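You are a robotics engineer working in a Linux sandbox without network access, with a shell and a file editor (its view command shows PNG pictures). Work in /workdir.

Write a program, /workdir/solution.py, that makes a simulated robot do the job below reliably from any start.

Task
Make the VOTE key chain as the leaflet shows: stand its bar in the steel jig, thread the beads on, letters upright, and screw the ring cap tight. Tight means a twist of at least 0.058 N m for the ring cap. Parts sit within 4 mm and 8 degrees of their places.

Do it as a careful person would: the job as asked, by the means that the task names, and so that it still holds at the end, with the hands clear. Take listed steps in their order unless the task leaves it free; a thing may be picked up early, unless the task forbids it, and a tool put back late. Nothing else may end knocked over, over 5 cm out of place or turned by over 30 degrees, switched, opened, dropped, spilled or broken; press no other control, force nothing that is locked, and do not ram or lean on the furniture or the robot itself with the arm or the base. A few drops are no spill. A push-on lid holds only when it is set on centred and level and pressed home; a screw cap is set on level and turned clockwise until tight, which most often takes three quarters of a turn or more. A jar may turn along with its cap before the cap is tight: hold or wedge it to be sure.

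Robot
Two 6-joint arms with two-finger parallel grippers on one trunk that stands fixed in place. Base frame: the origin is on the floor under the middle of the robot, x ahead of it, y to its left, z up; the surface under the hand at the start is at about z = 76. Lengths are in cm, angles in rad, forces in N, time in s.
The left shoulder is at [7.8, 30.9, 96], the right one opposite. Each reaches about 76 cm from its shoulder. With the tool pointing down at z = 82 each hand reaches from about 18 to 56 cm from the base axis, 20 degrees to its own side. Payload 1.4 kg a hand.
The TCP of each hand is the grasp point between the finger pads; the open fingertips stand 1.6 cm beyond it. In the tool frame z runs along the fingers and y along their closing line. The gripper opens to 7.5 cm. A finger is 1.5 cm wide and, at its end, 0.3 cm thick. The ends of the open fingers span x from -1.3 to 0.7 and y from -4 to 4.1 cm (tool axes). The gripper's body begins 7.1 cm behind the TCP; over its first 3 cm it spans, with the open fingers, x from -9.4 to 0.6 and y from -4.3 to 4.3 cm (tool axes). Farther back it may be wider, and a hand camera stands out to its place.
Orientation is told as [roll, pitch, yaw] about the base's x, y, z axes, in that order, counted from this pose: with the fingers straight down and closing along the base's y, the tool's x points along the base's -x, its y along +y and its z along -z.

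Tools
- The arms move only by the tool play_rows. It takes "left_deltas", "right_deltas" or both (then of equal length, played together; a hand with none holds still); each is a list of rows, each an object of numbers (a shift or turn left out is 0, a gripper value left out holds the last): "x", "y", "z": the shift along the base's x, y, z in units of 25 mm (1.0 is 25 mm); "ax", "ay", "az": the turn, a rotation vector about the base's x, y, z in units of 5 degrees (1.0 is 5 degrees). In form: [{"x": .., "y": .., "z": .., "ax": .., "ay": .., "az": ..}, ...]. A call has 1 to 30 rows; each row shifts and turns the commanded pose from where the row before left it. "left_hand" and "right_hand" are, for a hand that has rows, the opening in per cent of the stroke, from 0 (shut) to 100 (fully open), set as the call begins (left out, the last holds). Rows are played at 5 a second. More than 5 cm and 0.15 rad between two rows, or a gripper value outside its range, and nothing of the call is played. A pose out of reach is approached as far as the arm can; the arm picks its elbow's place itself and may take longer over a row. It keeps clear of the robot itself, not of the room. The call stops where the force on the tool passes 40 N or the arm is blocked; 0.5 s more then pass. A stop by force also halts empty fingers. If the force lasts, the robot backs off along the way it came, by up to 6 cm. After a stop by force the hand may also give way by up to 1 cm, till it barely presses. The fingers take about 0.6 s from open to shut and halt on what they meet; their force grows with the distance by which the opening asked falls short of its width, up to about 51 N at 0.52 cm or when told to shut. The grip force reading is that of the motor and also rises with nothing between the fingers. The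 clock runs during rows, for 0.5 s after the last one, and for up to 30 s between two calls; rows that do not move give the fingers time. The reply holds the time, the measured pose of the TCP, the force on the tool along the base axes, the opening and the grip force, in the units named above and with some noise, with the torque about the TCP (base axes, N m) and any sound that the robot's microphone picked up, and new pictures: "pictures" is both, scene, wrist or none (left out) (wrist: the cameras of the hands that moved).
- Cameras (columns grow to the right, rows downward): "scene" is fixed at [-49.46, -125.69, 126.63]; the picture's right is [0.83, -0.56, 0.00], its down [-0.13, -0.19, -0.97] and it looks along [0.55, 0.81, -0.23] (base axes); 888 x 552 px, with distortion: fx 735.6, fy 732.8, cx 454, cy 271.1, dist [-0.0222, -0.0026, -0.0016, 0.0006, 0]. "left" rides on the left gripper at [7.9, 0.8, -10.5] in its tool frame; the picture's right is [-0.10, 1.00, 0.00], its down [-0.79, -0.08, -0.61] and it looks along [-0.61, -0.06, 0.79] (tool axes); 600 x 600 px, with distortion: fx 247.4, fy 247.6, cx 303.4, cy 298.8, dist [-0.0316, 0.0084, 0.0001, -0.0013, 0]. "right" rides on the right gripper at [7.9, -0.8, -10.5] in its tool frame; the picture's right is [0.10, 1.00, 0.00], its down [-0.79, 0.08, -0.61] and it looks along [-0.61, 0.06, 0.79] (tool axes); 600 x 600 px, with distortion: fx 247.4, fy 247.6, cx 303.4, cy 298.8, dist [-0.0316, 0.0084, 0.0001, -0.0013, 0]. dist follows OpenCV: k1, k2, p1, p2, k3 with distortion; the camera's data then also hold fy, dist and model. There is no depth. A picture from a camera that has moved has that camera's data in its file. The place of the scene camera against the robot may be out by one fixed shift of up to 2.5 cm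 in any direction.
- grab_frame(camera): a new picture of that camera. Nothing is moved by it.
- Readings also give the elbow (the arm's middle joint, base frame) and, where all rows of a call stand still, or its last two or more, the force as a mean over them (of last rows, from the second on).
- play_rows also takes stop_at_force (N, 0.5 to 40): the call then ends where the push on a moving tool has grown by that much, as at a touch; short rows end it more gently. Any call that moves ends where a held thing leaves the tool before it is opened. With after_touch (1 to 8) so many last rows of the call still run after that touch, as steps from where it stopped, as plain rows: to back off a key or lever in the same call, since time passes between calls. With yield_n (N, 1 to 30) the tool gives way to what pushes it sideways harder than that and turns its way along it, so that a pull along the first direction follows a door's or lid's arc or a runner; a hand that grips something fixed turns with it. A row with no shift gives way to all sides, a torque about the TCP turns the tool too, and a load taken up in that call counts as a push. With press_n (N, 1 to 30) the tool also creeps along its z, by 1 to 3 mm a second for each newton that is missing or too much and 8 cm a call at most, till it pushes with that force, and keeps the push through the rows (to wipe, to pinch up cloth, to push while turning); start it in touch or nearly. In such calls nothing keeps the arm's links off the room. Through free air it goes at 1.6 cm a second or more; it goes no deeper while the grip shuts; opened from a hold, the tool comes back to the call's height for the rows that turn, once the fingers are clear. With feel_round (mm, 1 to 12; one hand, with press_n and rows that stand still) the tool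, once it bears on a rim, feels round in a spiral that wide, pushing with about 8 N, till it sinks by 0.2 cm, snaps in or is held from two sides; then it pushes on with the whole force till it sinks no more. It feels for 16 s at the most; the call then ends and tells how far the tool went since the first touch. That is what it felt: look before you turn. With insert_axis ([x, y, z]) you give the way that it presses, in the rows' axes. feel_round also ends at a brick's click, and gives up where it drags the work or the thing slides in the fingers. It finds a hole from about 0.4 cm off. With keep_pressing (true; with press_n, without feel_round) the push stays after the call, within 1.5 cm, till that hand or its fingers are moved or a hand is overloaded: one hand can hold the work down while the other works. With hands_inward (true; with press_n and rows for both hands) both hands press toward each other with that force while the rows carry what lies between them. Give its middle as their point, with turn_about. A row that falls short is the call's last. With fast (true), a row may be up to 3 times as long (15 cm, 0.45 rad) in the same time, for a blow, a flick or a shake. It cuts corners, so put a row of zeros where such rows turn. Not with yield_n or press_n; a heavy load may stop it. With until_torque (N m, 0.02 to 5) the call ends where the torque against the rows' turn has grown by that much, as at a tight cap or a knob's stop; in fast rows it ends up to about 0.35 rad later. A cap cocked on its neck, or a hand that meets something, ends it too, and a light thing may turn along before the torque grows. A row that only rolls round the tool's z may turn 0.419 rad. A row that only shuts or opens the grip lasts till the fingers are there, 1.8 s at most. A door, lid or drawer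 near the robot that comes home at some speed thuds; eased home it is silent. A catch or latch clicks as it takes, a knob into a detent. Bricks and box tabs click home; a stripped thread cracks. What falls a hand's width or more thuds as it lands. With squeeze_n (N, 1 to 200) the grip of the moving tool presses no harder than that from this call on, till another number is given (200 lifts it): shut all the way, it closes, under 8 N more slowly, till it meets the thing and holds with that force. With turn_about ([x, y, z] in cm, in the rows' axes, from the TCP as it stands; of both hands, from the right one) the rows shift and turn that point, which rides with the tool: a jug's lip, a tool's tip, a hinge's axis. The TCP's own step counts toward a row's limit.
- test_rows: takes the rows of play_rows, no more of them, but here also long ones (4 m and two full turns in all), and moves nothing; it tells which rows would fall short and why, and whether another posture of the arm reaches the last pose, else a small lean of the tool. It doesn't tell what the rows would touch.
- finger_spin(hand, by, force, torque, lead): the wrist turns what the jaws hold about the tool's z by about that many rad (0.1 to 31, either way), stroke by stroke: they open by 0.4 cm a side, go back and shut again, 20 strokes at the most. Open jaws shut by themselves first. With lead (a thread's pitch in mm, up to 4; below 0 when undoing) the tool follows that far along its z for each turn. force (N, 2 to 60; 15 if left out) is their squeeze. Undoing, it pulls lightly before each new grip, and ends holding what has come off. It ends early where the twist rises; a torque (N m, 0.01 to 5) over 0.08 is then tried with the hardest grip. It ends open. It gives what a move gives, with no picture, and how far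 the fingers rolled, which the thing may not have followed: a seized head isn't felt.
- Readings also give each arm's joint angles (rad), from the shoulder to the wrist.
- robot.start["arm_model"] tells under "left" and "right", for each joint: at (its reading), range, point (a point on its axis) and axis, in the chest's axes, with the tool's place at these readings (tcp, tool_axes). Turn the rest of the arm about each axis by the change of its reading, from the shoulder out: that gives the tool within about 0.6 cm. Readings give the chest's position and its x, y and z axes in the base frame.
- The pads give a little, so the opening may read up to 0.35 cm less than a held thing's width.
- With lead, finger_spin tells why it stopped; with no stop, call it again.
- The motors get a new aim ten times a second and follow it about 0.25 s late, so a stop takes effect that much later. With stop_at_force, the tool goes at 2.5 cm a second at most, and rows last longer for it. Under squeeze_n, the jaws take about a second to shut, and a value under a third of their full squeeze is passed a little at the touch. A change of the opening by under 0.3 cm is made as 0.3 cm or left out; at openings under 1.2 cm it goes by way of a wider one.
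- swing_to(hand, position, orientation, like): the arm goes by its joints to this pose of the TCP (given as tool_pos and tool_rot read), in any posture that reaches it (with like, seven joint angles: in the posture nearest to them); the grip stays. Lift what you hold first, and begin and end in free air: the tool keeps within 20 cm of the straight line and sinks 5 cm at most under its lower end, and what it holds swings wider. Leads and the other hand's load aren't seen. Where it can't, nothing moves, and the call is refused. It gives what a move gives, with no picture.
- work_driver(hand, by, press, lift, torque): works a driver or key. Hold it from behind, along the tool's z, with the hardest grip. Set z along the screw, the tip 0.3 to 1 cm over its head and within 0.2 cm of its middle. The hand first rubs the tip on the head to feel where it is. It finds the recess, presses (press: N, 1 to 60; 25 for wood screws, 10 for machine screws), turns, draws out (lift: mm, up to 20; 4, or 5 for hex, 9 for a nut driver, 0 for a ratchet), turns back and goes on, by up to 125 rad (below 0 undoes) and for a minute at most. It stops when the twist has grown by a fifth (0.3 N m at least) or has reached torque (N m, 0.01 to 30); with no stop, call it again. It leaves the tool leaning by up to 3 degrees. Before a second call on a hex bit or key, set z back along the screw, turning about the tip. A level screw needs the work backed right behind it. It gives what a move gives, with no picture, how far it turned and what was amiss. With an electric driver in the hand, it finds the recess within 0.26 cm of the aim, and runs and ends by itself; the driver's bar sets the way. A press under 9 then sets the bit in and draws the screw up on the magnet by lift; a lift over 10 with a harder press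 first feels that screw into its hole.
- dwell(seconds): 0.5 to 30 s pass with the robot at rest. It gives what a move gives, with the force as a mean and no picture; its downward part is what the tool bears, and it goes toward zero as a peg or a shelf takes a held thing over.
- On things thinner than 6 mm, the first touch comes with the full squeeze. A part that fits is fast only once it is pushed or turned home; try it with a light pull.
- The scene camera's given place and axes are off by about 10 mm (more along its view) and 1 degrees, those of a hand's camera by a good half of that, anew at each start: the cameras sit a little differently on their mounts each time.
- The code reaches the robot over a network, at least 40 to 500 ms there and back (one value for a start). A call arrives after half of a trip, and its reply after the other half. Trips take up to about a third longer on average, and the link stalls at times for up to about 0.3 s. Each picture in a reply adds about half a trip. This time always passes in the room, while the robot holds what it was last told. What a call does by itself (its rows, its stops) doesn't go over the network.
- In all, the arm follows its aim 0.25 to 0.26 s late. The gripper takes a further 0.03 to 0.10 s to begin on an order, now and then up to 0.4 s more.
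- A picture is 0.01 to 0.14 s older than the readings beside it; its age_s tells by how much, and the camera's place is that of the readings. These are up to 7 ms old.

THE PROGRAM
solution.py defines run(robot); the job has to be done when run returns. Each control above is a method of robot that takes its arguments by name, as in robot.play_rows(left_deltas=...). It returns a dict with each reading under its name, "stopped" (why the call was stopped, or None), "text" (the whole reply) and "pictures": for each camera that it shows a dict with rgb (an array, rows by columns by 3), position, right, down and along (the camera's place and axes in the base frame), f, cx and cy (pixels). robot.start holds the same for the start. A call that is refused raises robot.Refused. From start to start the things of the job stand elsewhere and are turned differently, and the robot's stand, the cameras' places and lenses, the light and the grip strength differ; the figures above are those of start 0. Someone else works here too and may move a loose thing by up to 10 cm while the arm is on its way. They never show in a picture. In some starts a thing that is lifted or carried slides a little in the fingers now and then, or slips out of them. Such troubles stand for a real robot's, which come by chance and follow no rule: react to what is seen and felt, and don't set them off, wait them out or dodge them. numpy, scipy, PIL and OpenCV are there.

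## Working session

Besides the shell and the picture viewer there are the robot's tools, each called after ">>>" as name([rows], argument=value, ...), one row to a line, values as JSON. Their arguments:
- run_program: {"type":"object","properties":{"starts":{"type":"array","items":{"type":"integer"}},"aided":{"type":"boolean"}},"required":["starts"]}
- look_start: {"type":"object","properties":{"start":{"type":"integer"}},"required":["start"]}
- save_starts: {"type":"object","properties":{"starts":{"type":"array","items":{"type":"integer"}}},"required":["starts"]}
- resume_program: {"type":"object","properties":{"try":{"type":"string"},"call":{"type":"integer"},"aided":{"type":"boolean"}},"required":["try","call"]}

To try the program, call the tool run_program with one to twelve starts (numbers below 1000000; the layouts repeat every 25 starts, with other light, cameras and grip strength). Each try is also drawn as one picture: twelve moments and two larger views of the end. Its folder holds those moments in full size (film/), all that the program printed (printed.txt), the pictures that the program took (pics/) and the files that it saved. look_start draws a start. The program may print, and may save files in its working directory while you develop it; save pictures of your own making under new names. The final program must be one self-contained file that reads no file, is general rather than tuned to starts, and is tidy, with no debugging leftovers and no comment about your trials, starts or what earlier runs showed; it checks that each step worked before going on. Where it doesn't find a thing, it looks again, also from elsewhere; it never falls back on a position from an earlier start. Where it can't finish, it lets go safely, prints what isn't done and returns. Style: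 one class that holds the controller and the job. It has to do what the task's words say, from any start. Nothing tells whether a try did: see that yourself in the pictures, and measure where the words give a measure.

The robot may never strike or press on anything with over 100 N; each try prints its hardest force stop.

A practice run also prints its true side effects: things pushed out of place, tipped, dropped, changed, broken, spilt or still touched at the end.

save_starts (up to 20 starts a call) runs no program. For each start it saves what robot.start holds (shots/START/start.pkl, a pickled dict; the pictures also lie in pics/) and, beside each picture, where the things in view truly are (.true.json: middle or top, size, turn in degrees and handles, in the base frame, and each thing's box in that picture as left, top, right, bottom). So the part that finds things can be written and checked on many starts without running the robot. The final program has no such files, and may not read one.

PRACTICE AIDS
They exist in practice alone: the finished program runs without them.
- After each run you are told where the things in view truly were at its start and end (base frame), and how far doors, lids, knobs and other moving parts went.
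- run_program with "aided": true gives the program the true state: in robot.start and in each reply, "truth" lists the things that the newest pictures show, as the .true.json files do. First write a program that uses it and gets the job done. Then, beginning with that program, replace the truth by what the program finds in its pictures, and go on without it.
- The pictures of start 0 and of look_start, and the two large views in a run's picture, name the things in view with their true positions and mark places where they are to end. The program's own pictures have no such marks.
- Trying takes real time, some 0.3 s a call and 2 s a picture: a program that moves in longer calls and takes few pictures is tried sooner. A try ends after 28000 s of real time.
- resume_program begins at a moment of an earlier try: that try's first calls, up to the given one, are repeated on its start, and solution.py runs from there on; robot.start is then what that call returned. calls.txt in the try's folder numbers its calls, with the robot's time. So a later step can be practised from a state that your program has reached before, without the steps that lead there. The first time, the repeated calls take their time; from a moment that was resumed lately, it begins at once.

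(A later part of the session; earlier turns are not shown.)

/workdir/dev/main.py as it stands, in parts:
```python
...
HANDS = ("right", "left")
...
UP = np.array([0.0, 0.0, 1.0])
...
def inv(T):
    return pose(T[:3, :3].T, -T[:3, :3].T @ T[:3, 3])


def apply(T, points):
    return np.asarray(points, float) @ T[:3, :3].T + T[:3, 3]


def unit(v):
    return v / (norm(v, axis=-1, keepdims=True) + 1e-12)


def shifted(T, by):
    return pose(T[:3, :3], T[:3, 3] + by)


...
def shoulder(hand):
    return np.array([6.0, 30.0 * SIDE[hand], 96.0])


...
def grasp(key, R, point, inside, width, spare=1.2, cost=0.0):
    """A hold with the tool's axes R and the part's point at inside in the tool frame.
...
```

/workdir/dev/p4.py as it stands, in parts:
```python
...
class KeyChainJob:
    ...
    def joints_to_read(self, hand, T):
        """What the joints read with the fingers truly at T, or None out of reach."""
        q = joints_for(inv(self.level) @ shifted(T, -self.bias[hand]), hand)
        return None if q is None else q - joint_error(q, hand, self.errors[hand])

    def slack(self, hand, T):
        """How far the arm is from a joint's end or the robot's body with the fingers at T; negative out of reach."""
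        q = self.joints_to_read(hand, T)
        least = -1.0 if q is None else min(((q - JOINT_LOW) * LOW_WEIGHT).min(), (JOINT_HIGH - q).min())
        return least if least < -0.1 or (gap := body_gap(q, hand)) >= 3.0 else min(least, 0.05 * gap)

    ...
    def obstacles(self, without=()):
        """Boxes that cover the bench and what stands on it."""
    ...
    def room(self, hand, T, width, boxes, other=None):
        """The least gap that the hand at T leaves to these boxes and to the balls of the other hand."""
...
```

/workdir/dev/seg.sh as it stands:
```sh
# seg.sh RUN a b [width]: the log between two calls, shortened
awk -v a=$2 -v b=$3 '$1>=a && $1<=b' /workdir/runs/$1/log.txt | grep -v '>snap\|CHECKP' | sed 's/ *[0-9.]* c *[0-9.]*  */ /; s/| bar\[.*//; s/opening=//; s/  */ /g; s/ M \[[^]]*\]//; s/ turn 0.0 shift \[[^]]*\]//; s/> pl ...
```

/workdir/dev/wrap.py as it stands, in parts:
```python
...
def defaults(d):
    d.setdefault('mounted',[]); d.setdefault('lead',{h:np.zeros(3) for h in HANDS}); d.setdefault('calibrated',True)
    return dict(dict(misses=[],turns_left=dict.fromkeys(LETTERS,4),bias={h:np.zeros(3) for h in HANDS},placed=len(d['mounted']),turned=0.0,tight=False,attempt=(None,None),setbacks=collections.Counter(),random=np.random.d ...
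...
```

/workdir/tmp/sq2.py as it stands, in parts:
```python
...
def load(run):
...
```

```bash
cd /workdir; cat dev/wrap.py; cat dev/sol_dev.py; ls runs/046_start104 | grep -v '^ov\|^v0'
```

```text
import os; os.environ['OMP_NUM_THREADS']='1'; os.environ['OPENBLAS_NUM_THREADS']='1'
import sys,time,pickle,traceback,glob; sys.path.insert(0,'/workdir/dev')
import main as M
from main import *
cv2.setNumThreads(1)
np.set_printoptions(suppress=True,precision=2,linewidth=200)
K6=np.array([57.3]*3+[1]*3)
NAMES={'V':'blue v bead','O':'silver o bead','T':'red t bead','E':'gold e bead','round':'round bead','cap':'ring cap','jig':'beading jig','bar':'key chain bar'}
S=Record(calls=0,depth=0,t=0,truth=[],all={},ov=0,draw=False,f=None,snaps=0,ck=False,job=None)
def log(*a):
    if S.f is None: S.f=open('log.txt','a')
    print('%4d %6.1f c%5.1f'%(S.calls,S.t,time.process_time()),'  '*S.depth,*a,file=S.f,flush=True)
def draw(v,model,T,half,n=200,c=None,T0=None):
    c=T[:3,3] if c is None else c
    d=unit(c-v.T[:3,3]); r=unit(np.cross(d,UP)); dn=np.cross(d,r); g=np.linspace(-half,half,n)
    im=cv2.remap(v.rgb,project(v,c+g[None,:,None]*r+g[:,None,None]*dn).astype(np.float32),None,cv2.INTER_CUBIC)
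    for TT,col in ((T0,(255,0,255)),(T,(0,255,0))):
      if model and TT is not None:
        rows=model(apply(inv(TT),v.T[:3,3])); L=(apply(TT,rows[:,:3])-v.T[:3,3])@np.array([r,dn,d]).T
        uv=(L[:,:2]/L[:,2:]*norm(c-v.T[:3,3])+half)/(2*half)*(n-1)
        for p in uv[::2 if col[0] else 1]:
            if abs(p).max()<3000: cv2.circle(im,tuple(np.int32(p*16)),10,col,-1,cv2.LINE_AA,4)
    return im
def mname(m): return getattr(m,'__name__',None) or m.func.__name__+str(m.args)
_fit=M.fit
def fit_logged(model,views,T,*a,**k):
    R,s=_fit(model,views,T,*a,**k)
    if model is board_model and len(views)>10: log('BOARD s=%.2f'%s,between(T,R)*K6,np.array([agreement(model,close_ups([v],R[:3,3],16,0.1),R,R[None,:3,:3],R[None,:3,3])[0] for v in views]))
    if S.draw and sys._getframe(1).f_code.co_name not in('<listcomp>','<genexpr>','search','best_fit','find_jig'):
        p=model(apply(inv(R),views[0].T[:3,3]))[:,:3]; mid=(p.min(0)+p.max(0))/2; half=norm(p-mid,axis=1).max()+0.7
        S.ov+=1; ims=[draw(v,model,R,half,220,apply(R,mid),T) for v in views[:3]]
        im=np.ascontiguousarray(np.hstack(ims)); cv2.putText(im,'%d %.2f'%(S.ov,s),(3,14),0,0.5,(255,120,0),1,cv2.LINE_AA)
        cv2.imwrite('ov%03d.jpg'%S.ov,im[:,:,::-1],[cv2.IMWRITE_JPEG_QUALITY,92])
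        log('fit ov%d'%S.ov,mname(model),''.join(v.hand[0] for v in views),'s=%.2f'%s,'turn',between(T,R)[:3]*57.3,'shift',apply(R,mid)-apply(T,mid))
    return R,s
M.fit=fit_logged
_track=M.track
def track_logged(model,view,T,shifts,*a,**k):
    d,s=_track(model,view,T,shifts,*a,**k); R=shifted(T,d)
    if S.draw:
        mid,half=extent(model,view,R); S.ov+=1
        im=np.ascontiguousarray(draw(view,model,R,half+0.7,220,apply(R,mid),T)); cv2.putText(im,'%d %.2f'%(S.ov,s),(3,14),0,0.5,(255,120,0),1,cv2.LINE_AA)
        cv2.imwrite('ov%03d.jpg'%S.ov,im[:,:,::-1],[cv2.IMWRITE_JPEG_QUALITY,92])
        log('fit ov%d'%S.ov,mname(model)[:22],view.hand[0],'s=%.2f'%s,'turn 0.0','shift',d*10,'rda',sight_axes(view,apply(T,mid))@d*10)
    return d,s
M.track=track_logged
S.drops=[]; RNG=np.random.default_rng()
def drop(f,k):
    h='left' if 'left_deltas' in k else 'right'; l=S.job.load[h]; rows=k[h+'_deltas']
    if l is None or l.seated or l.name not in S.drops or len(k)>1 or len(rows)<4 or RNG.random()>0.4*(1+9*(l.name=='bar')) or (l.name=='bar' and sys._getframe(4).f_code.co_name!='try_travel'): return f(**k)
    S.drops.remove(l.name); n=int(RNG.integers(len(rows)//2 if l.name=='bar' else 1,len(rows)))
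    f(**{h+'_deltas':rows[:n]}); f(**{h+'_deltas':[{}]*3,h+'_hand':min(100,(S.job.width(h)+1.2)*100/STROKE)})
    r=dict(f(**{h+'_deltas':[{}]*3,h+'_hand':0.0})); r['stopped']='the held thing left the tool'; log('!! DROP',l.name,r[h+'_tool_pos']); print('DROP',l.name,r[h+'_tool_pos'])
    return r
class Proxy:
    def __init__(s,robot): s.r=robot; s.start=robot.start; s.Refused=robot.Refused; s.note(robot.start)
    def note(s,r):
        S.t=r.get('time_s',S.t)
        if r.get('truth'):
            S.truth=[t for t in r['truth'] if 'centre' in t]
            for t in S.truth: S.all[t['name'],tuple(np.round(np.array(t['centre'][:2])/2))]=t
    def __getattr__(s,n):
        f=getattr(s.r,n)
        def g(**k):
            r=drop(f,k) if n=='play_rows' and S.drops else f(**k); S.calls+=1; s.note(r)
            if n!='grab_frame':
                h='left' if 'left_deltas' in k and 'right_deltas' not in k else k.get('hand','right')
                if S.draw or r.get('stopped'): log('>',n[:4],h[0],len(k.get(h+'_deltas',[])),{a:(round(b,2) if isinstance(b,float) else b) for a,b in k.items() if 'deltas' not in a} or '','p',np.array(r[h+'_tool_pos']),'tr',np.round((S.job.command[h][:3,3]-r[h+'_tool_pos'])*10).astype(int) if S.job else '','F',np.array(r[h+'_wrist_force']),'M',np.array(r[h+'_ft_torque']),'w',r[h+'_width'],r[h+'_finger_force'],r.get('stopped') or '',[l for l in r['text'].split('\n') if 'sound' in l or 'hear' in l] or '')
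            elif S.draw: log('>snap',k['camera'])
            return r
        return g
def tr(name):
    return [t for t in S.truth if t['name']==NAMES[name.split()[-1]]]
def trs(*names): return ' | '.join('%s %s y%s t%s'%(n,np.array(t['centre']),t.get('yaw'),t.get('tilt')) for n in names for t in tr(n))
def brief(x):
    if isinstance(x,np.ndarray):
        if x.shape==(4,4): return '[%s z%s]'%(x[:3,3],x[:3,2])
        return str(x) if x.size<7 else 'arr'
    if isinstance(x,(list,tuple)): return '(%s)'%','.join(map(brief,x)) if len(x)<4 or isinstance(x[0],str) else 'list%d'%len(x)
    if isinstance(x,Record): return '{%s}'%' '.join('%s=%s'%(k,brief(v)) for k,v in vars(x).items() if k in('hand','key','grasp','to','final','opening','name','cost','kind','score','place'))
    if isinstance(x,set): return "set"
    if isinstance(x,float): return '%.2f'%x
    return mname(x) if callable(x) else str(x)
QUIET={'judge_distance','missing','is_vacant','enter','located','seat','skew','mark_shift','outlook','whim','snap','eye','joints','tool_at','tool','joints_to_read','slack','width','play','joint_path','line_path','obstacles','is_held','room','other_balls','effort','holds_at','held_pose','carrying','snap','slide','tiles','travel','route','viewpoint','anchored','settle','grip','spots','try_travel','move','shift_views','backward','lower','inspect','balls','holds','bar_tip','tried','run','work'}
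def wrapm(n,f):
    def g(self,*a,**k):
        log(n,*map(brief,a)); S.depth+=1
        if n=='survey': S.draw=False
        try: r=f(self,*a,**k)
        except Exception as e:
            if S.depth==1: log('!!',repr(e),'@','>'.join(x.name for x in traceback.extract_tb(e.__traceback__) if x.name!='g')); S.draw=True
            raise
        finally: S.depth-=1
        if r is not None and r is not True: log(' =',n,brief(r))
        if n in('see_load','confirm','sight_load') and S.truth:
            nm=self.load[a[0]].name if n!='confirm' else a[0]
            log('   truth',belief(self,nm,self.held_pose(a[0]) if n!='confirm' else self.parts[nm]),'|',belief(self,'bar',self.parts['bar']) if self.mounted else '')
        if n=='survey':
            r0=compare(self); S.draw=True
        if n in('survey','thread','stand_bar','set_cap') and S.ck: save(self,n+str(len(self.mounted))+'_%d'%S.calls)
        if n in('thread','stand_bar','set_cap','screw_cap','square_up') and S.truth: log('   TRUTH',' | '.join(belief(self,m,self.parts[m]) for m in ['jig']+self.mounted))
        return r
    return g
for n,f in list(vars(KeyChainJob).items()):
    if callable(f) and not n.startswith('_') and n not in QUIET: setattr(KeyChainJob,n,wrapm(n,f))
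def gauge(j):
    tb=[t for k,t in S.all.items() if k[0]=='bead board']
    if not tb: return None
    tb=tb[0]; dy=wrap(heading(j.board[:3,0])-rad(tb['yaw']),np.pi)
    return pose(rz(dy),j.board[:3,3]*[1,1,0])@pose(p=-np.array(tb['centre'])*[1,1,0])
def mid(n,T): return apply(T,{'bar':(0,0,6.4),'cap':(0,0,2.15),'jig':(0,0,-1.1)}.get(n,(0,0,0)))
def belief(j,n,T):
    if getattr(j,'G',None) is None or not tr(n): return ''
    t=min(tr(n),key=lambda t:norm(mid(n,T)-apply(j.G,t['centre'])))
    return '%s%s y%s t%s err%s dyaw%.0f tilt%.0f'%(n,np.array(t['centre']),t.get('yaw'),t.get('tilt'),np.round((mid(n,T)-apply(j.G,t['centre']))*10,1),np.degrees(wrap(heading(T[:3,0])-heading(j.G[:3,0])-rad(t.get('yaw') or 0),np.pi/2)),np.degrees(np.arccos(np.clip(T[2,2],-1,1))))
_snap=KeyChainJob.snap
def snap(self,hand):
    v=_snap(self,hand)
    if S.draw:
        d=dict(vars(v)); d['rgb']=cv2.imencode('.png',v.rgb,[cv2.IMWRITE_PNG_COMPRESSION,1])[1]; d['clear']=cv2.imencode('.png',v.clear)[1]
        pickle.dump(dict(view=d,truth=S.truth,G=getattr(self,'G',None),parts=self.parts,load=self.load,tools={h:self.tool(h) for h in HANDS},widths={h:self.width(h) for h in HANDS},mounted=self.mounted),open('v%04d.pkl'%S.calls,'wb'))
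    return v
KeyChainJob.snap=snap
def save(j,tag):
    d={k:v for k,v in vars(j).items() if k not in('robot','views','pairs','high')}
    d['reply']={k:v for k,v in d['reply'].items() if k!='pictures'}
    pickle.dump((d,S.calls,S.ov),open('ck_%s.pkl'%tag,'wb')); log('CHECKPOINT',tag,'call',S.calls)
def defaults(d):
    d.setdefault('mounted',[]); d.setdefault('lead',{h:np.zeros(3) for h in HANDS}); d.setdefault('calibrated',True)
    return dict(dict(misses=[],turns_left=dict.fromkeys(LETTERS,4),bias={h:np.zeros(3) for h in HANDS},placed=len(d['mounted']),turned=0.0,tight=False,attempt=(None,None),setbacks=collections.Counter(),random=np.random.default_rng(0)),**d)
def restore(robot,path):
    j=KeyChainJob.__new__(KeyChainJob); d,S.calls,ov=pickle.load(open(path,'rb')); vars(j).update(defaults(d)); j.views=[]; j.pairs=[]; j.high=[]
    j.robot=Proxy(robot); S.job=j; S.ck=S.draw=True
    if 'right_tool_pos' in robot.start: j.reply=robot.start
    return j
def fresh(robot):
    S.ck=True
    S.job=KeyChainJob(Proxy(robot)); return S.job
def compare(j):
    tb=[t for k,t in S.all.items() if k[0]=='bead board']
    if not tb: return
    tb=tb[0]; dy=wrap(heading(j.board[:3,0])-rad(tb['yaw']),np.pi)
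    G=pose(rz(dy),j.board[:3,3]*[1,1,0])@pose(p=-np.array(tb['centre'])*[1,1,0]); out=[]
    A,B=[],[]
    for n,T in j.parts.items():
        t=min((t['centre'] for k,t in S.all.items() if k[0]==NAMES[n.split()[-1]]),key=lambda c:norm(mid(n,T)-apply(G,c)),default=None)
        if t is not None and n!='cap' and norm(mid(n,T)-apply(G,t))<0.8: A+=[t]*(1+2*(n=='jig')); B+=[mid(n,T)]*(1+2*(n=='jig'))
    if len(A)>4 and np.ptp(np.array(A)[:,:2],axis=0).max()>8:
        A,B=np.array(A)*[1,1,0],np.array(B)*[1,1,0]; a,b=A-A.mean(0),B-B.mean(0)
        R=rz(np.arctan2(np.cross(a,b)[:,2].sum(),(a*b).sum())); G=pose(R,B.mean(0)-R@A.mean(0))
    for n,T in j.parts.items():
        c=apply(T,{'bar':(0,0,6.4),'cap':(0,0,2.15),'jig':(0,0,-1.1)}.get(n,(0,0,0)))
        e=min((c-apply(G,t['centre']) for k,t in S.all.items() if k[0]==NAMES[n.split()[-1]]),key=norm,default=np.full(3,9.))
        out.append('%s %s'%(n,np.round(e*10).astype(int)))
    j.G=G; log('ERR mm',' '.join(out)); return ' '.join(out)
def guarded(f):
    def run(robot):
        try: f(robot)
        except Exception: log(traceback.format_exc()); print(traceback.format_exc()[-400:])
        print('calls',S.calls,'t %.0f cpu %.0f'%(S.t,time.process_time()))
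    return run
import sys; sys.path.insert(0,'/workdir/dev')
from wrap import *
@guarded
def run(robot):
    j=fresh(robot)
    for _ in range(6):
        if j.tried(j.work): break
        j.tried(j.recover)
    j.tried(j.stand_clear); print('mounted',len(j.mounted),'tight',j.tight)
calls.txt
ck_stand_bar1_160.pkl
ck_survey0_127.pkl
ck_survey7_471.pkl
ck_survey7_561.pkl
ck_survey7_651.pkl
ck_survey7_741.pkl
ck_survey7_831.pkl
ck_thread2_184.pkl
ck_thread3_211.pkl
ck_thread4_243.pkl
ck_thread5_275.pkl
ck_thread6_304.pkl
ck_thread7_334.pkl
film
film.png
log.txt
pics
printed.txt
solution.py
```

```bash
cd /workdir; grep -n 'SOLIDS\|^RING\|WIRE' dev/p2.py dev/p2b.py | head; sed -n '/^SOLIDS/,/^$/p' dev/p2.py; cat > tmp/wd.py <<'E'
import sys,pickle; sys.path.insert(0,'/workdir/dev')
from wrap import *
d,_,_=pickle.load(open('/workdir/runs/046_start104/ck_thread7_334.pkl','rb'))
j=KeyChainJob.__new__(KeyChainJob); vars(j).update(defaults(d))
v=pickle.load(open('/workdir/runs/046_start104/v0373.pkl','rb')); v0=pickle.load(open('/workdir/runs/046_start104/v0368.pkl','rb'))
print(v0['load']['right'].grasp.key, v0['load']['right'].grasp.opening, apply(inv(v0['load']['right'].grasp.T),[0,0,0]))
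j.parts=v['parts']; T=shifted(v['tools']['right'],-4*UP); print(T); print(j.parts['cap'])
j.load=dict.fromkeys(HANDS)
boxes=j.obstacles(); back, inward = -T[:3, 2], unit((shoulder('right') - T[:3, 3]) * [1, 1, 0])
ways = unit(np.array([UP, back, back + UP, back * [1, 1, 0.01], inward + UP, inward]))
for way in ways:
    stops=[shifted(T,s*4*way) for s in (0,0.1,0.2,0.35,0.6,0.8,1.0)]
    print(way,np.array([j.room('right',s,2.21,boxes) for s in stops]),np.array([j.slack('right',s) for s in stops]))
print(j.joints_to_read('right',T))
E
cd tmp && ../py wd.py
```

```text
dev/p2.py:11:BARREL, BARREL_LENGTH, DOME, RING, RING_HEIGHT, WIRE = 0.64, 1.1, 0.92, 1.35, 2.8, 0.13
dev/p2.py:17:SOLIDS = {"cube": [((0, 0, 0), (1.7, 1.7, 1.7))], "jig": [((0, 0, -JIG[2] / 2), JIG)],
dev/p2.py:48:    return apply(T, SOLIDS[kind_of(name)][0][0])
dev/p2.py:53:    return np.vstack([signs * size + centre for centre, size in SOLIDS[kind_of(name)]])
dev/p2.py:150:        side[:, :3] += s * WIRE * unit(np.cross(wire[:, 3:6], eye - wire[:, :3]))
SOLIDS = {"cube": [((0, 0, 0), (1.7, 1.7, 1.7))], "jig": [((0, 0, -JIG[2] / 2), JIG)],
          "round": [((0, 0, 0), (1.6, 1.6, 0.8)), ((0, 0, 0), (1.1, 1.1, 1.4))],
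          "bar": [((0, 0, FOOT[2] / 2), FOOT), ((0, 0, BAR_LENGTH / 2), (0.5, 0.5, BAR_LENGTH))],
          "cap": [((0, 0, 0.7), (1.3, 1.3, 1.4)), ((0, 0, RING_HEIGHT), (3.0, 0.25, 3.0))]}
# The letters' outlines, anticlockwise, and whether they are lighter (1) or darker (-1) than their beads.
OVAL = np.array([(np.cos(a), np.sin(a)) for a in np.arange(12) * np.pi / 6])
LETTERS = {
    "T": (1, [[(-.15, -.6), (.15, -.6), (.15, .26), (.5, .26), (.5, .6), (-.5, .6), (-.5, .26), (-.15, .26)]]),
    "V": (1, [[(-.15, -.6), (.15, -.6), (.56, .6), (.26, .6), (0, -.23), (-.26, .6), (-.56, .6)]]),
    "E": (-1, [[(-.38, -.55), (.4, -.55), (.4, -.33), (-.13, -.33), (-.13, -.11), (.33, -.11), (.33, .11),
                (-.13, .11), (-.13, .33), (.4, .33), (.4, .55), (-.38, .55)]]),
    "O": (-1, [OVAL * 0.58, OVAL[::-1] * 0.35])}

('barrel', 36, 7) 2.48 [0.4 0.  1.2]
[[ -0.    -0.97   0.25  46.78]
 [ -0.     0.25   0.97 -16.43]
 [ -1.     0.    -0.    89.52]
 [  0.     0.     0.     1.  ]]
[[ -0.87  -0.49   0.    46.89]
 [  0.49  -0.87   0.   -15.35]
 [  0.     0.     1.    89.08]
 [  0.     0.     0.     1.  ]]
[0. 0. 1.] [-0.1  -0.11 -0.11 -0.11 -0.11 -0.1  -0.1 ] [0.07 0.08 0.08 0.08 0.08 0.08 0.08]
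[-0.25 -0.97  0.  ] [-0.1   0.01  0.18  0.43  1.07  1.78  2.55] [ 0.07  0.07  0.06  0.05  0.02 -0.   -0.02]
[-0.17 -0.68  0.71] [-0.1  -0.12 -0.12 -0.01  0.67  1.22  1.79] [0.07 0.08 0.07 0.06 0.04 0.02 0.01]
[-0.25 -0.97  0.  ] [-0.1   0.01  0.18  0.43  1.07  1.78  2.54] [ 0.07  0.07  0.06  0.05  0.02 -0.   -0.02]
[-0.67 -0.22  0.71] [-0.1  -0.07 -0.08 -0.24  0.06  0.63  1.05] [0.07 0.08 0.08 0.07 0.07 0.06 0.05]
[-0.95 -0.32  0.  ] [-0.1   0.01 -0.11 -0.46  0.2   0.8   1.51] [ 0.07  0.06  0.05  0.04  0.01 -0.01 -0.03]
[-0.07  0.69  2.25 -1.41  1.42  0.  ]
```

```bash
cd /workdir; cat dev/p5.py; bash dev/seg.sh 046_start104 383 472 200 | grep -v 'truth' | tail -40
```

```text
    # ------------------------------------------------------------ getting to know the bench

    def take_in(self, views, spreads):
        """Adds views to those of the bench, learns the arms' errors from them all and finds the board."""
        for view in views:
            view.features = find_features(view)
            self.pairs += [(len(self.views), k, *shared) for k, known in enumerate(self.views)
                           if (shared := match_features(view, known))]
            self.views.append(view)
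        self.shift_views(inv(self.level))
        adjust(self.views, self.pairs, self.errors, spreads)
        board = find_board(self.high)
        if board is None:
            raise RuntimeError("the board is not to be seen")
        board, score = fit(board_model, views_of(self.views, board[:3, 3], 16, 4.0), board, blurs=(0.15, 0.1))
        if score < 0.15:
            raise RuntimeError("the board is no longer where it was")
        self.board = pose(rz(heading(board[:3, 0])), [*board[:2, 3], TABLE + BOARD[2]])
        self.level = self.board @ inv(board)
        self.shift_views(self.level)

    def shift_views(self, T):
        for view in self.views:
            view.T = T @ view.T

    def tiles(self, centre=None, radius=np.inf):
        """The middles of square tiles that cover the bench round the board, or their part round centre."""
        board, front = (apply(inv(self.edge), T[:3, 3]) for T in (self.board, self.leaflet))
        xs, ys = np.arange(TILE / 2, front[0] + 9, TILE), board[1] + np.arange(-36, 27, TILE)
        tiles = apply(self.edge, list(itertools.product(xs, ys, [0.8])))
        leaflet = self.obstacles()[3:4]
        return [tile for tile in tiles if clearance(tile[None], 0.0, leaflet) > -1.5
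                and (centre is None or np.hypot(*(tile - centre)[:2]) < radius)]

    def scan(self):
        """Pictures of the bench from high up, with both wrists turned many ways."""
        views = []
        for right, left in SCAN:
            goals = {hand: pose(aim(rad(yaw), rad(pitch)), [x, y, z])
                     for hand, (x, y, z, yaw, pitch) in zip(HANDS, (right, left))}
            if self.leaflet is None:
                paths = {hand: self.joint_path(hand, [self.joints_to_read(hand, goals[hand])]) for hand in HANDS}
                self.move(paths, dict.fromkeys(HANDS, STROKE))
                views += [self.snap(hand) for hand in HANDS]
            else:
                views += [self.snap(hand) for hand in HANDS if self.try_travel(hand, goals[hand])]
        return views

    def map_bench(self):
        """Finds the table's edge, the leaflet, the jig and the bar, which the hands have to keep clear of."""
        self.edge, self.bare = find_table(self.high)
        leaflet = find_leaflet(self.high, triangulate(self.views, self.pairs), self.board)
        if leaflet is None:
            raise RuntimeError("the leaflet is not to be seen")
        self.leaflet, known = leaflet, self.parts.get("jig")
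        jig, score = find_jig(self.views, self.tiles(), not self.placed, [] if known is None else [known])
        if score < 0.3:
            raise RuntimeError("the jig is not to be seen")
        if known is not None and jig[:3, 0] @ known[:3, 0] < 0:
            jig = jig @ pose(rz(np.pi))
        stack = ORDER[:self.placed]
        self.parts = {name: jig @ inv(known) @ T if name in stack else T
                      for name, T in self.parts.items() if name in stack or self.is_held(name)}
        self.parts["jig"] = jig
        self.identify(self.views, [apply(self.board, BLOCK_AT + 1.5 * UP)], 0.3, ["bar"])
        if "bar" in self.parts and norm(self.parts["bar"][:3, 3] - apply(self.board, BLOCK_AT)) < 0.6:
            self.parts["bar"] = pose(self.board[:3, :3], self.parts["bar"][:3, 3])

    def close_views(self):
        """Pictures of the board and the jig from nearby."""
        jig, views = self.parts["jig"][:3, 3], []
        along = sorted((apply(self.board, (x, y, 0.0)) for x, y in ((-9, -4), (-5, 3), (0, -4), (5, 3), (11, -2))),
                       key=lambda place: place[1])
        for place in along[::-1]:
            views += self.inspect(place, 2, ("left",), reach=15.0, slope=rad(50))
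        self.park("left")
        for place in along[2::-1] + [jig]:
            views += self.inspect(place, 2, ("right",), reach=15.0, slope=rad(50))
        return views + self.inspect(jig + 9 * UP, 3, ("right",), reach=15.0, slope=rad(20), apart=1.0)

    def survey(self):
        """Looks the whole bench over; the same pictures calibrate the arms."""
        known = [body_of(name, T) for name, T in self.parts.items() if name in ORDER[self.placed:] and not self.is_held(name)]
        self.high, self.views, self.pairs = self.scan(), [], []
        self.take_in(self.high, (20, 12, 8, 5, 3, 2, 1.5, 1, 0.7, 0.5, 0.5, 0.5))
        self.map_bench()
        self.take_in(self.close_views(), (6, 4, 3, 2, 1.5, 1, 0.7, 0.5, 0.5))
        self.map_bench()
        name = ORDER[len(self.mounted)]
        if self.placed > len(self.mounted) and not self.check_seated(name, []):
            self.placed -= 1
            del self.parts[name]
        doubtful = self.look_for(known, [self.high, self.views])
        # A part that slipped out of the fingers over the jig may have fallen into its seat.
        if not self.is_held(name) and any(lost.endswith(name.split()[-1]) for lost in self.missing()):
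            twin = self.parts.get(name)
            if self.check_seated(name, [], 0.33) and twin is not None:
                self.parts["last round"] = twin
        if self.missing():
            board, views = apply(inv(self.edge), self.board[:3, 3]), []
            for side in (22, 14, 6, -2, -10, -20, -30):
                views += self.inspect(apply(self.edge, board + (0.0, side, 0.0)), 3, reach=19.0)
            doubtful += self.look_for([], [views])
        for find in best_first(doubtful):
            self.enter(find, 0.19)

    # ------------------------------------------------------------ finding the parts

    def missing(self):
        return [name for name in ORDER if name not in self.parts]

    def is_vacant(self, place):
        boxes = self.obstacles()
        return clearance(place[None], 0.0, boxes[3:5] + boxes[5 + len(PEGS):]) > 0.35

    def recognise(self, kinds, views, place):
        """The find that fits the views best at a place; it counts for less where the fingers have shut in vain."""
        finds, doubt = [], 0.04 * sum(norm(place - miss) < 1.2 for miss in self.misses)
        for kind in kinds:
            if all(find.score < 0.5 for find in finds):
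                T, score = search(kind, views, place)
                finds.append(Record(kind=kind, T=T, place=place, score=score - doubt - 0.06 * (kind == "round")))
        return best_first(finds)[0]

    def enter(self, find, least):
        """Takes a find for a missing part if it is at least that good; tells whether it did."""
        names = [name for name in self.missing() if name.endswith(find.kind)]
        if not names or find.score < least or not self.is_vacant(body_of(find.kind, find.T)):
            return False
        self.parts[names[0]] = squared_up(find.kind, find.T)
        return True

    def identify(self, views, places, least, names=ORDER):
        """Enters the missing parts that the views show at these places; gives the finds left in doubt."""
        doubtful = []
        for place in places:
            wanted, boxes = {name.split()[-1] for name in names if name not in self.parts}, self.obstacles()
            if wanted and self.is_vacant(place):
                open_views = [view for view in views if not is_hidden(place, place - view.T[:3, 3], boxes)]
                seen = max(views_of(open_views, place, 6), views_of(views, place, 3), key=len)
                if len(seen) > 1 and (kinds := [kind for kind in kinds_for(colour_at(seen, place)) if kind in wanted]):
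                    find = self.recognise(kinds, seen, place)
                    doubtful += [] if self.enter(find, least) else [find]
        return doubtful

    def look_for(self, places, batches):
        """Searches these places and then the bench in batches of views, looks closer where in doubt, and gives what stays so."""
        doubtful, tried = self.identify(batches[-1], places, 0.42), list(places)
        areas = [(self.tiles(), (0.0, BOARD[2]), 20), (self.tiles(self.parts["jig"][:3, 3], 1.3 * TILE), (JIG[2],), 3)]
        for views in batches:
            if self.missing():
                places = [T[:3, 3] for tiles, heights, count in areas
                          for T in sweep(lump_model, views, tiles, [np.eye(3)], heights, 0.2, 1.0)[:count]]
                places = [place for place in places if all(norm(place - other) > 0.5 for other in tried)]
                tried += places
                doubtful += self.identify(batches[-1], places, 0.42)
        for find in [find for find in best_first(doubtful) if find.score > 0.18 and self.is_vacant(find.place)][:6]:
            if self.missing() and self.is_vacant(find.place):
                doubtful += self.identify(self.inspect(find.place, 3), [find.place], 0.35)
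        return doubtful

    def find_again(self, name):
        """Looks at a part that was put down, since it may have settled another way."""
        place, kind = body_of(name, self.parts[name]), name.split()[-1]
        views = self.inspect(place, 3)
        del self.parts[name]
        if len(views) > 1:
            T = search(kind, views, place)[0]
            find = self.recognise([kind], aligned(model_of(name), views, T), body_of(name, T))
            self.enter(find, {"cube": 0.35, "round": 0.18}.get(kind_of(name), 0.26))

    def confirm(self, name, hand, within=0.5):
        """Sets a hand's pose right against a resting part; False where its camera should show that part and doesn't."""
        T, view = self.parts[name], self.snap(hand)
        shift = misplacement(view, Record(model=resting_model(name, T), T=T, point=np.zeros(3)), within, within)
        if shift is None:
            return is_hidden(body_of(name, T), body_of(name, T) - view.T[:3, 3], self.obstacles([name])[5 + len(PEGS):])
        self.bias[hand] = self.bias[hand] + shift
        return True

 453 take_in list21 list9
 453 BOARD s=0.36 [-0.3 -0.04 -0.1 -0.01 0.05 0.03] [0.21 0.2 0.3 0.36 0.15 0.23 0.37 0.27 0.19 0.45 0.26 0.56 0.47 0.52 0.56 0.57]
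 453 map_bench
 453 identify list35 ([48.1 -3.98 78.3 ]) 0.30 (bar)
 453 = identify ()
 453 check_seated cap ()
 465 = check_seated False
 465 look_for () (list14,list35)
 465 identify list35 () 0.42
 465 = identify ()
 465 identify list35 list21 0.42
 465 recognise (cap) list6 [ 41.95 -26.56 76.8 ]
 465 = recognise {kind=cap place=[ 41.95 -26.56 76.8 ] score=0.38}
 465 recognise (cap) list6 [ 44.92 -28.36 77.6 ]
 465 = recognise {kind=cap place=[ 44.92 -28.36 77.6 ] score=0.30}
 465 recognise (cap) list6 [ 49.52 -30.79 76.8 ]
 465 = recognise {kind=cap place=[ 49.52 -30.79 76.8 ] score=0.26}
 465 recognise (cap) list6 [ 39.15 -24.72 76.8 ]
 465 = recognise {kind=cap place=[ 39.15 -24.72 76.8 ] score=0.38}
 465 recognise (cap) list6 [41.41 17.24 76.8 ]
 465 = recognise {kind=cap place=[41.41 17.24 76.8 ] score=0.18}
 465 recognise (cap) list6 [ 40.75 -25.96 76.8 ]
 465 = recognise {kind=cap place=[ 40.75 -25.96 76.8 ] score=0.38}
 465 recognise (cap) list6 [48.88 -5.99 76.8 ]
 465 = recognise {kind=cap place=[48.88 -5.99 76.8 ] score=0.26}
 465 recognise (cap) list6 [49.21 17.21 76.8 ]
 465 = recognise {kind=cap place=[49.21 17.21 76.8 ] score=0.26}
 465 recognise (cap) list6 [41.48 -5.76 76.8 ]
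 465 = recognise {kind=cap place=[41.48 -5.76 76.8 ] score=0.17}
 465 = identify list9
 465 identify list35 ([ 46.72 -29.19 76.8 ],[ 50.72 -31.39 77.6 ]) 0.42
 465 = identify ()
 471 identify ({hand=right},{hand=right},{hand=right}) ([ 41.95 -26.56 76.8 ]) 0.35
 471 recognise (cap) ({hand=right},{hand=right},{hand=right}) [ 41.95 -26.56 76.8 ]
 471 = recognise {kind=cap place=[ 41.95 -26.56 76.8 ] score=0.42}
 471 = identify ()
 471 = look_for list9
 471 ERR mm bar [ 0 -2 0] first round [ 30 -75 6] last round [ 0 -1 0] E [ 0 -2 0] V [ 0 -1 0] T [ 0 -2 0] O [-1 -1 0] jig [ 0 -2 0] cap [ 1 -3 0]
 471 square_up (bar,first round,E,T,O,V,last round)
 472 r 9 p [ 45.51 -16.67 92.89] tr [0 1 1] F [ 2.3 -0.5 -0.7] w 2.21 0.2 
```

```bash
cd /workdir; cat tmp/yawtrace.py; for r in 102 105 103; do echo == $r; grep -a -n 'until_torque\|twist' runs/046_start$r/log.txt | tail -12 | cut -c1-230; done
```

```text
import sys,pickle,glob,numpy as np
sys.path.insert(0,'/workdir/dev'); from main import *
run=sys.argv[1]; a,b=int(sys.argv[2]),int(sys.argv[3])
for f in sorted(glob.glob('/workdir/runs/%s/v0*.pkl'%run)):
    c=int(f[-8:-4])
    if a<=c<=b:
        d=pickle.load(open(f,'rb'))
        print(c,d['view']['hand'][0],[(t['name'][:8],t['centre'],t.get('yaw'),t.get('tilt')) for t in d['truth'] if t['name'] in('blue v bead','round bead') and t['centre'][2]>85])
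== 102
1365: 507  884.7 c165.8      > play r 15 {'until_torque': 0.08} p [ 48.72 -18.11  91.76] tr [-1  3 -2] F [4.4 2.5 3.3] M [-0.07  0.07  0.03] w 0.22 55.9  
1391: 517  897.9 c166.3    twist [[ 48.98 -17.67  88.77] z[0. 0. 1.]] 0 90
1392: 518  902.3 c166.3      > play r 15 {'until_torque': 0.08} p [ 48.75 -18.26  91.79] tr [ 0  1 -3] F [-4.6 -3.1 -1.5] M [-0.03  0.    0.07] w 2.89 44.7  
1418: 528  916.7 c166.8    twist [[ 48.98 -17.67  88.75] z[0. 0. 1.]] 0 90
1419: 529  923.3 c166.8      > play r 15 {'until_torque': 0.08} p [ 48.72 -18.17  91.68] tr [-1  1 -2] F [3.2 1.9 2.9] M [-0.01  0.05  0.01] w 0.18 55.9 stopped in row 12 (right hand): the torque grew by the amount asked; the comm
1420: 529  923.3 c166.8     = twist 64.15
1446: 539  937.2 c167.4    twist [[ 48.98 -17.67  88.75] z[0. 0. 1.]] 0 90
1447: 540  938.4 c167.4      > play r 15 {'until_torque': 0.08} p [ 48.06 -18.27  91.43] tr [ 5  2 -1] F [-4.1  0.  -0.4] M [ 0.   -0.01  0.  ] w 2.89 41.0 stopped in row 3 (right hand): the torque grew by the amount asked; the co
1448: 540  938.4 c167.4     = twist 8.19
1449: 540  938.4 c167.4    twist [[ 48.98 -17.67  88.75] z[0. 0. 1.]] 8.19 90
1450: 541  939.5 c167.4      > play r 14 {'until_torque': 0.08} p [ 48.1  -18.27  91.41] tr [3 1 0] F [-3.3 -0.2 -0.2] M [-0.03 -0.07 -0.03] w 2.89 40.7 stopped in row 3 (right hand): the torque grew by the amount asked; the comma
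1451: 541  939.5 c167.4     = twist 13.44
== 105
1124: 432  929.7 c146.4    twist [[ 44.3  -13.18  88.87] z[0. 0. 1.]] 0 180
1125: 433  937.3 c146.5      > play r 30 {'until_torque': 0.08} p [ 44.37 -14.56  92.46] tr [-1  1 -5] F [3.  0.7 6.5] M [-0.05 -0.02  0.07] w 0.2 52.3  
1151: 443  956.1 c147.0    twist [[ 44.3  -13.18  88.83] z[0. 0. 1.]] 0 180
1152: 444  963.7 c147.1      > play r 30 {'until_torque': 0.08} p [ 44.43 -14.6   92.25] tr [-1  1 -4] F [2.5 1.  5. ] M [-0.07  0.    0.02] w 0.2 51.9  
1188: 458  986.5 c147.8    twist [[ 44.3  -13.18  88.79] z[0. 0. 1.]] 0 180
1189: 459  994.1 c147.8      > play r 30 {'until_torque': 0.08} p [ 44.38 -14.58  92.34] tr [ 0  1 -3] F [-1.7 -0.8  2.2] M [-0.06 -0.04  0.06] w 0.2 51.6  
1215: 469 1012.8 c148.3    twist [[ 44.3  -13.18  88.75] z[0. 0. 1.]] 0 180
1216: 470 1021.6 c148.3      > play r 30 {'until_torque': 0.08} p [ 44.59 -14.83  92.34] tr [-2  5 -4] F [-4.  -0.8 -0.7] M [0.05 0.01 0.02] w 0.19 51.7 stopped in row 17 (right hand): the torque grew by the amount asked; the comm
1217: 470 1021.6 c148.3     = twist 95.82
1218: 470 1021.6 c148.3    twist [[ 44.3  -13.18  88.75] z[0. 0. 1.]] 95.82 180
1219: 471 1023.0 c148.3      > play r 14 {'until_torque': 0.08} p [ 44.56 -14.86  92.34] tr [-2  3 -3] F [-0.2 -1.6  0.7] M [-0.01 -0.05 -0.04] w 0.19 52.3 stopped in row 3 (right hand): the torque grew by the amount asked; the co
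1220: 471 1023.0 c148.3     = twist 100.97
== 103
1405: 540 1127.9 c167.1    twist [[44.68 -5.36 88.8 ] z[0. 0. 1.]] 0 90
1406: 541 1133.2 c167.1      > play r 15 {'until_torque': 0.08} p [45.12 -4.98 92.29] tr [ 0  2 -1] F [-4.1 -4.5  0.3] M [0.   0.01 0.04] w 2.86 47.5  
1437: 553 1152.7 c167.7    twist [[44.68 -5.36 88.78] z[0. 0. 1.]] 0 90
1438: 554 1157.3 c167.7      > play r 15 {'until_torque': 0.08} p [45.24 -4.79 92.3 ] tr [-1  1 -1] F [-4.1 -4.1 -0.2] M [ 0.03 -0.09  0.1 ] w 0.18 51.1  
1469: 566 1176.7 c168.3    twist [[44.68 -5.36 88.76] z[0. 0. 1.]] 0 90
1470: 567 1181.4 c168.3      > play r 15 {'until_torque': 0.08} p [45.17 -4.88 92.3 ] tr [ 0  2 -1] F [-4.9 -5.8 -0.1] M [-0.02 -0.02  0.08] w 2.86 47.0  
1506: 581 1204.3 c169.0    twist [[44.68 -5.36 88.75] z[0. 0. 1.]] 0 90
1507: 582 1210.1 c169.0      > play r 15 {'until_torque': 0.08} p [45.14 -4.88 92.37] tr [ 0  1 -3] F [2.3 2.4 2.1] M [ 0.    0.05 -0.01] w 0.18 51.2 stopped in row 10 (right hand): the torque grew by the amount asked; the command
1508: 582 1210.1 c169.0     = twist 53.55
1509: 582 1210.1 c169.0    twist [[44.68 -5.36 88.75] z[0. 0. 1.]] 53.55 90
1510: 583 1211.5 c169.0      > play r 7 {'until_torque': 0.08} p [45.13 -5.   92.37] tr [ 0  2 -2] F [3.7 3.7 2.8] M [-0.02  0.05 -0.06] w 0.18 51.2 stopped in row 3 (right hand): the torque grew by the amount asked; the commanded
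1511: 583 1211.5 c169.0     = twist 57.36
```

```bash
cd /workdir; cat dev/skews.py; cat runs/046_start102/printed.txt | tail; ls runs/046_start102 | grep -v '^ov\|^v0'
```

```text
# skews.py RUN..: each cube's skew against the jig after every step, from the logs
import sys,re,glob
for pat in sys.argv[1:]:
  for d in sorted(glob.glob('/workdir/runs/%s*'%pat)):
    H={k:[] for k in 'ETOV'}; bar=[]
    try: L=open(d+'/log.txt',errors='ignore').read().split('\n')
    except FileNotFoundError: continue
    for l in L:
        if 'TRUTH' not in l: continue
        Y={m[0].strip():float(m[1]) for m in re.findall(r'(?:TRUTH|\|) ([A-Za-z ]+)\[[^]]*\] y(-?[\d.]+)',l)}
        if 'jig' not in Y: continue
        w=lambda a:int((a-Y['jig']+45)%90-45)
        for k in H:
            if k in Y and (not H[k] or H[k][-1][1]!=w(Y[k])): H[k].append((len(Y)-1,w(Y[k])))
        if 'bar' in Y and (not bar or bar[-1][1]!=w(Y['bar'])): bar.append((len(Y)-1,w(Y['bar'])))
    print(d.split('/')[-1].ljust(13),' | '.join(k+' '+' '.join('%d:%d'%x for x in v) for k,v in H.items()),'| bar',' '.join('%d:%d'%x for x in bar))
mounted 8 tight True
calls 544 t 946 cpu 168
calls.txt
ck_set_cap8_325.pkl
ck_stand_bar1_94.pkl
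ck_survey0_64.pkl
ck_thread2_120.pkl
ck_thread3_145.pkl
ck_thread4_198.pkl
ck_thread5_229.pkl
ck_thread6_260.pkl
ck_thread7_293.pkl
film
film.png
log.txt
pics
printed.txt
solution.py
```

```bash
cd /workdir; cat > tmp/yt.py <<'E'
import sys,pickle,glob,numpy as np
sys.path.insert(0,'/workdir/dev'); from main import *
for run in sys.argv[1:]:
  last=None; print('==',run)
  a=int(glob.glob('/workdir/runs/%s/ck_set_cap8*'%run)[0].split('_')[-1][:-4])
  for f in sorted(glob.glob('/workdir/runs/%s/v0*.pkl'%run)):
    c=int(f[-8:-4])
    if c>=a-2:
        d=pickle.load(open(f,'rb')); Y={t['name']:t for t in d['truth']}
        row=[Y[n].get('yaw') if n in Y else None for n in('beading jig','key chain bar','gold e bead','red t bead','silver o bead','blue v bead')]
        if row!=last: print(c,row,Y.get('ring cap',{}).get('yaw'),Y.get('ring cap',{}).get('centre')); last=row
E
./py tmp/yt.py 046_start102 046_start105 046_start106; grep -a 'TRUTH' runs/046_start102/log.txt | tail -1 | sed 's/err\[[^]]*\]//g'
```

```text
== 046_start102
324 [-167.0, -78.0, 15.0, -75.0, -76.0, -76.0] 12.0 [48.2, -18.1, 91.2]
339 [-167.0, -78.0, 9.0, -81.0, -82.0, -81.0] -60.0 [48.2, -18.1, 91.2]
350 [-167.0, -79.0, 8.0, -82.0, -83.0, -83.0] -149.0 [48.2, -18.1, 91.2]
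361 [-167.0, -80.0, 7.0, -83.0, -84.0, -83.0] 120.0 [48.2, -18.1, 91.1]
376 [-167.0, -79.0, 7.0, -83.0, -83.0, -83.0] 30.0 [48.2, -18.1, 91.1]
391 [-167.0, -79.0, 8.0, -82.0, -83.0, -83.0] -60.0 [48.2, -18.1, 91.1]
402 [-167.0, -79.0, 8.0, -83.0, -84.0, -83.0] -149.0 [48.2, -18.1, 91.1]
417 [-167.0, -78.0, 9.0, -81.0, -82.0, -82.0] 120.0 [48.2, -18.1, 91.1]
428 [-167.0, -79.0, 8.0, -82.0, -83.0, -83.0] 30.0 [48.2, -18.1, 91.1]
461 [-167.0, -78.0, 9.0, -81.0, -82.0, -82.0] 120.0 [48.2, -18.1, 91.0]
472 [-167.0, -80.0, 7.0, -83.0, -84.0, -84.0] 30.0 [48.2, -18.1, 91.0]
485 [-167.0, -79.0, 8.0, -82.0, -83.0, -82.0] -60.0 [48.2, -18.1, 91.0]
496 [-167.0, -79.0, 8.0, -82.0, -83.0, -83.0] -149.0 [48.2, -18.1, 90.9]
511 [-167.0, -77.0, 9.0, -81.0, -82.0, -82.0] 120.0 [48.2, -18.1, 90.9]
522 [-167.0, -79.0, 7.0, -83.0, -85.0, -84.0] 30.0 [48.2, -18.1, 90.9]
533 [-167.0, -77.0, 8.0, -82.0, -83.0, -83.0] -33.0 [48.2, -18.1, 90.9]
== 046_start105
344 [44.0, -46.0, -45.0, -134.0, -134.0, -134.0] 82.0 [44.6, -14.7, 91.2]
359 [44.0, -48.0, -47.0, -135.0, -135.0, -135.0] -69.0 [44.6, -14.7, 91.2]
370 [44.0, -47.0, -46.0, -135.0, -135.0, -135.0] -157.0 [44.6, -14.7, 91.1]
381 [44.0, -48.0, -48.0, -136.0, -136.0, -136.0] 111.0 [44.6, -14.7, 91.1]
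403 [44.0, -47.0, -49.0, -137.0, -137.0, -137.0] -69.0 [44.6, -14.7, 91.1]
415 [44.0, -48.0, -49.0, -138.0, -138.0, -137.0] 111.0 [44.6, -14.7, 91.1]
426 [44.0, -48.0, -50.0, -138.0, -138.0, -138.0] -69.0 [44.6, -14.7, 91.0]
463 [44.0, -48.0, -50.0, -138.0, -139.0, -138.0] 111.0 [44.6, -14.7, 90.9]
== 046_start106
357 [-101.0, -11.0, -100.0, -103.0, -100.0, 168.0] 12.0 [38.9, -29.1, 91.2]
375 [-101.0, -14.0, -102.0, -105.0, -102.0, 165.0] -117.0 [38.9, -29.1, 91.2]
388 [-101.0, -14.0, -103.0, -105.0, -103.0, 165.0] 64.0 [38.9, -29.1, 91.1]
399 [-101.0, -14.0, -102.0, -105.0, -102.0, 165.0] -116.0 [38.9, -29.1, 91.1]
423 [-101.0, -14.0, -102.0, -105.0, -102.0, 166.0] -117.0 [38.9, -29.1, 91.0]
447 [-101.0, -14.0, -102.0, -105.0, -102.0, 165.0] -117.0 [38.9, -29.1, 91.0]
 543  942.6 c167.4     TRUTH jig[ 48.2 -18.1  77.1] y-167.0 t0  dyaw-1 tilt0 | bar[ 48.2 -18.1  83.2] y-79.0 t0  dyaw1 tilt0 | first round[ 48.2 -18.1  79.9] y47.0 t0  dyaw41 tilt0 | E[ 48.2 -18.2  81.4] y7.0 t0  dyaw8 tilt0 | T[ 48.2 -18.2  83.1] y-83.0 t0  dyaw7 tilt0 | O[ 48.2 -18.2  84.8] y-84.0 t0  dyaw9 tilt0 | V[ 48.2 -18.2  86.5] y-84.0 t0  dyaw9 tilt0 | last round[ 48.2 -18.2  88.1] y-143.0 t0  dyaw0 tilt0 | cap[ 48.2 -18.1  90.9] y-46.0 t0  dyaw-3 tilt0
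```

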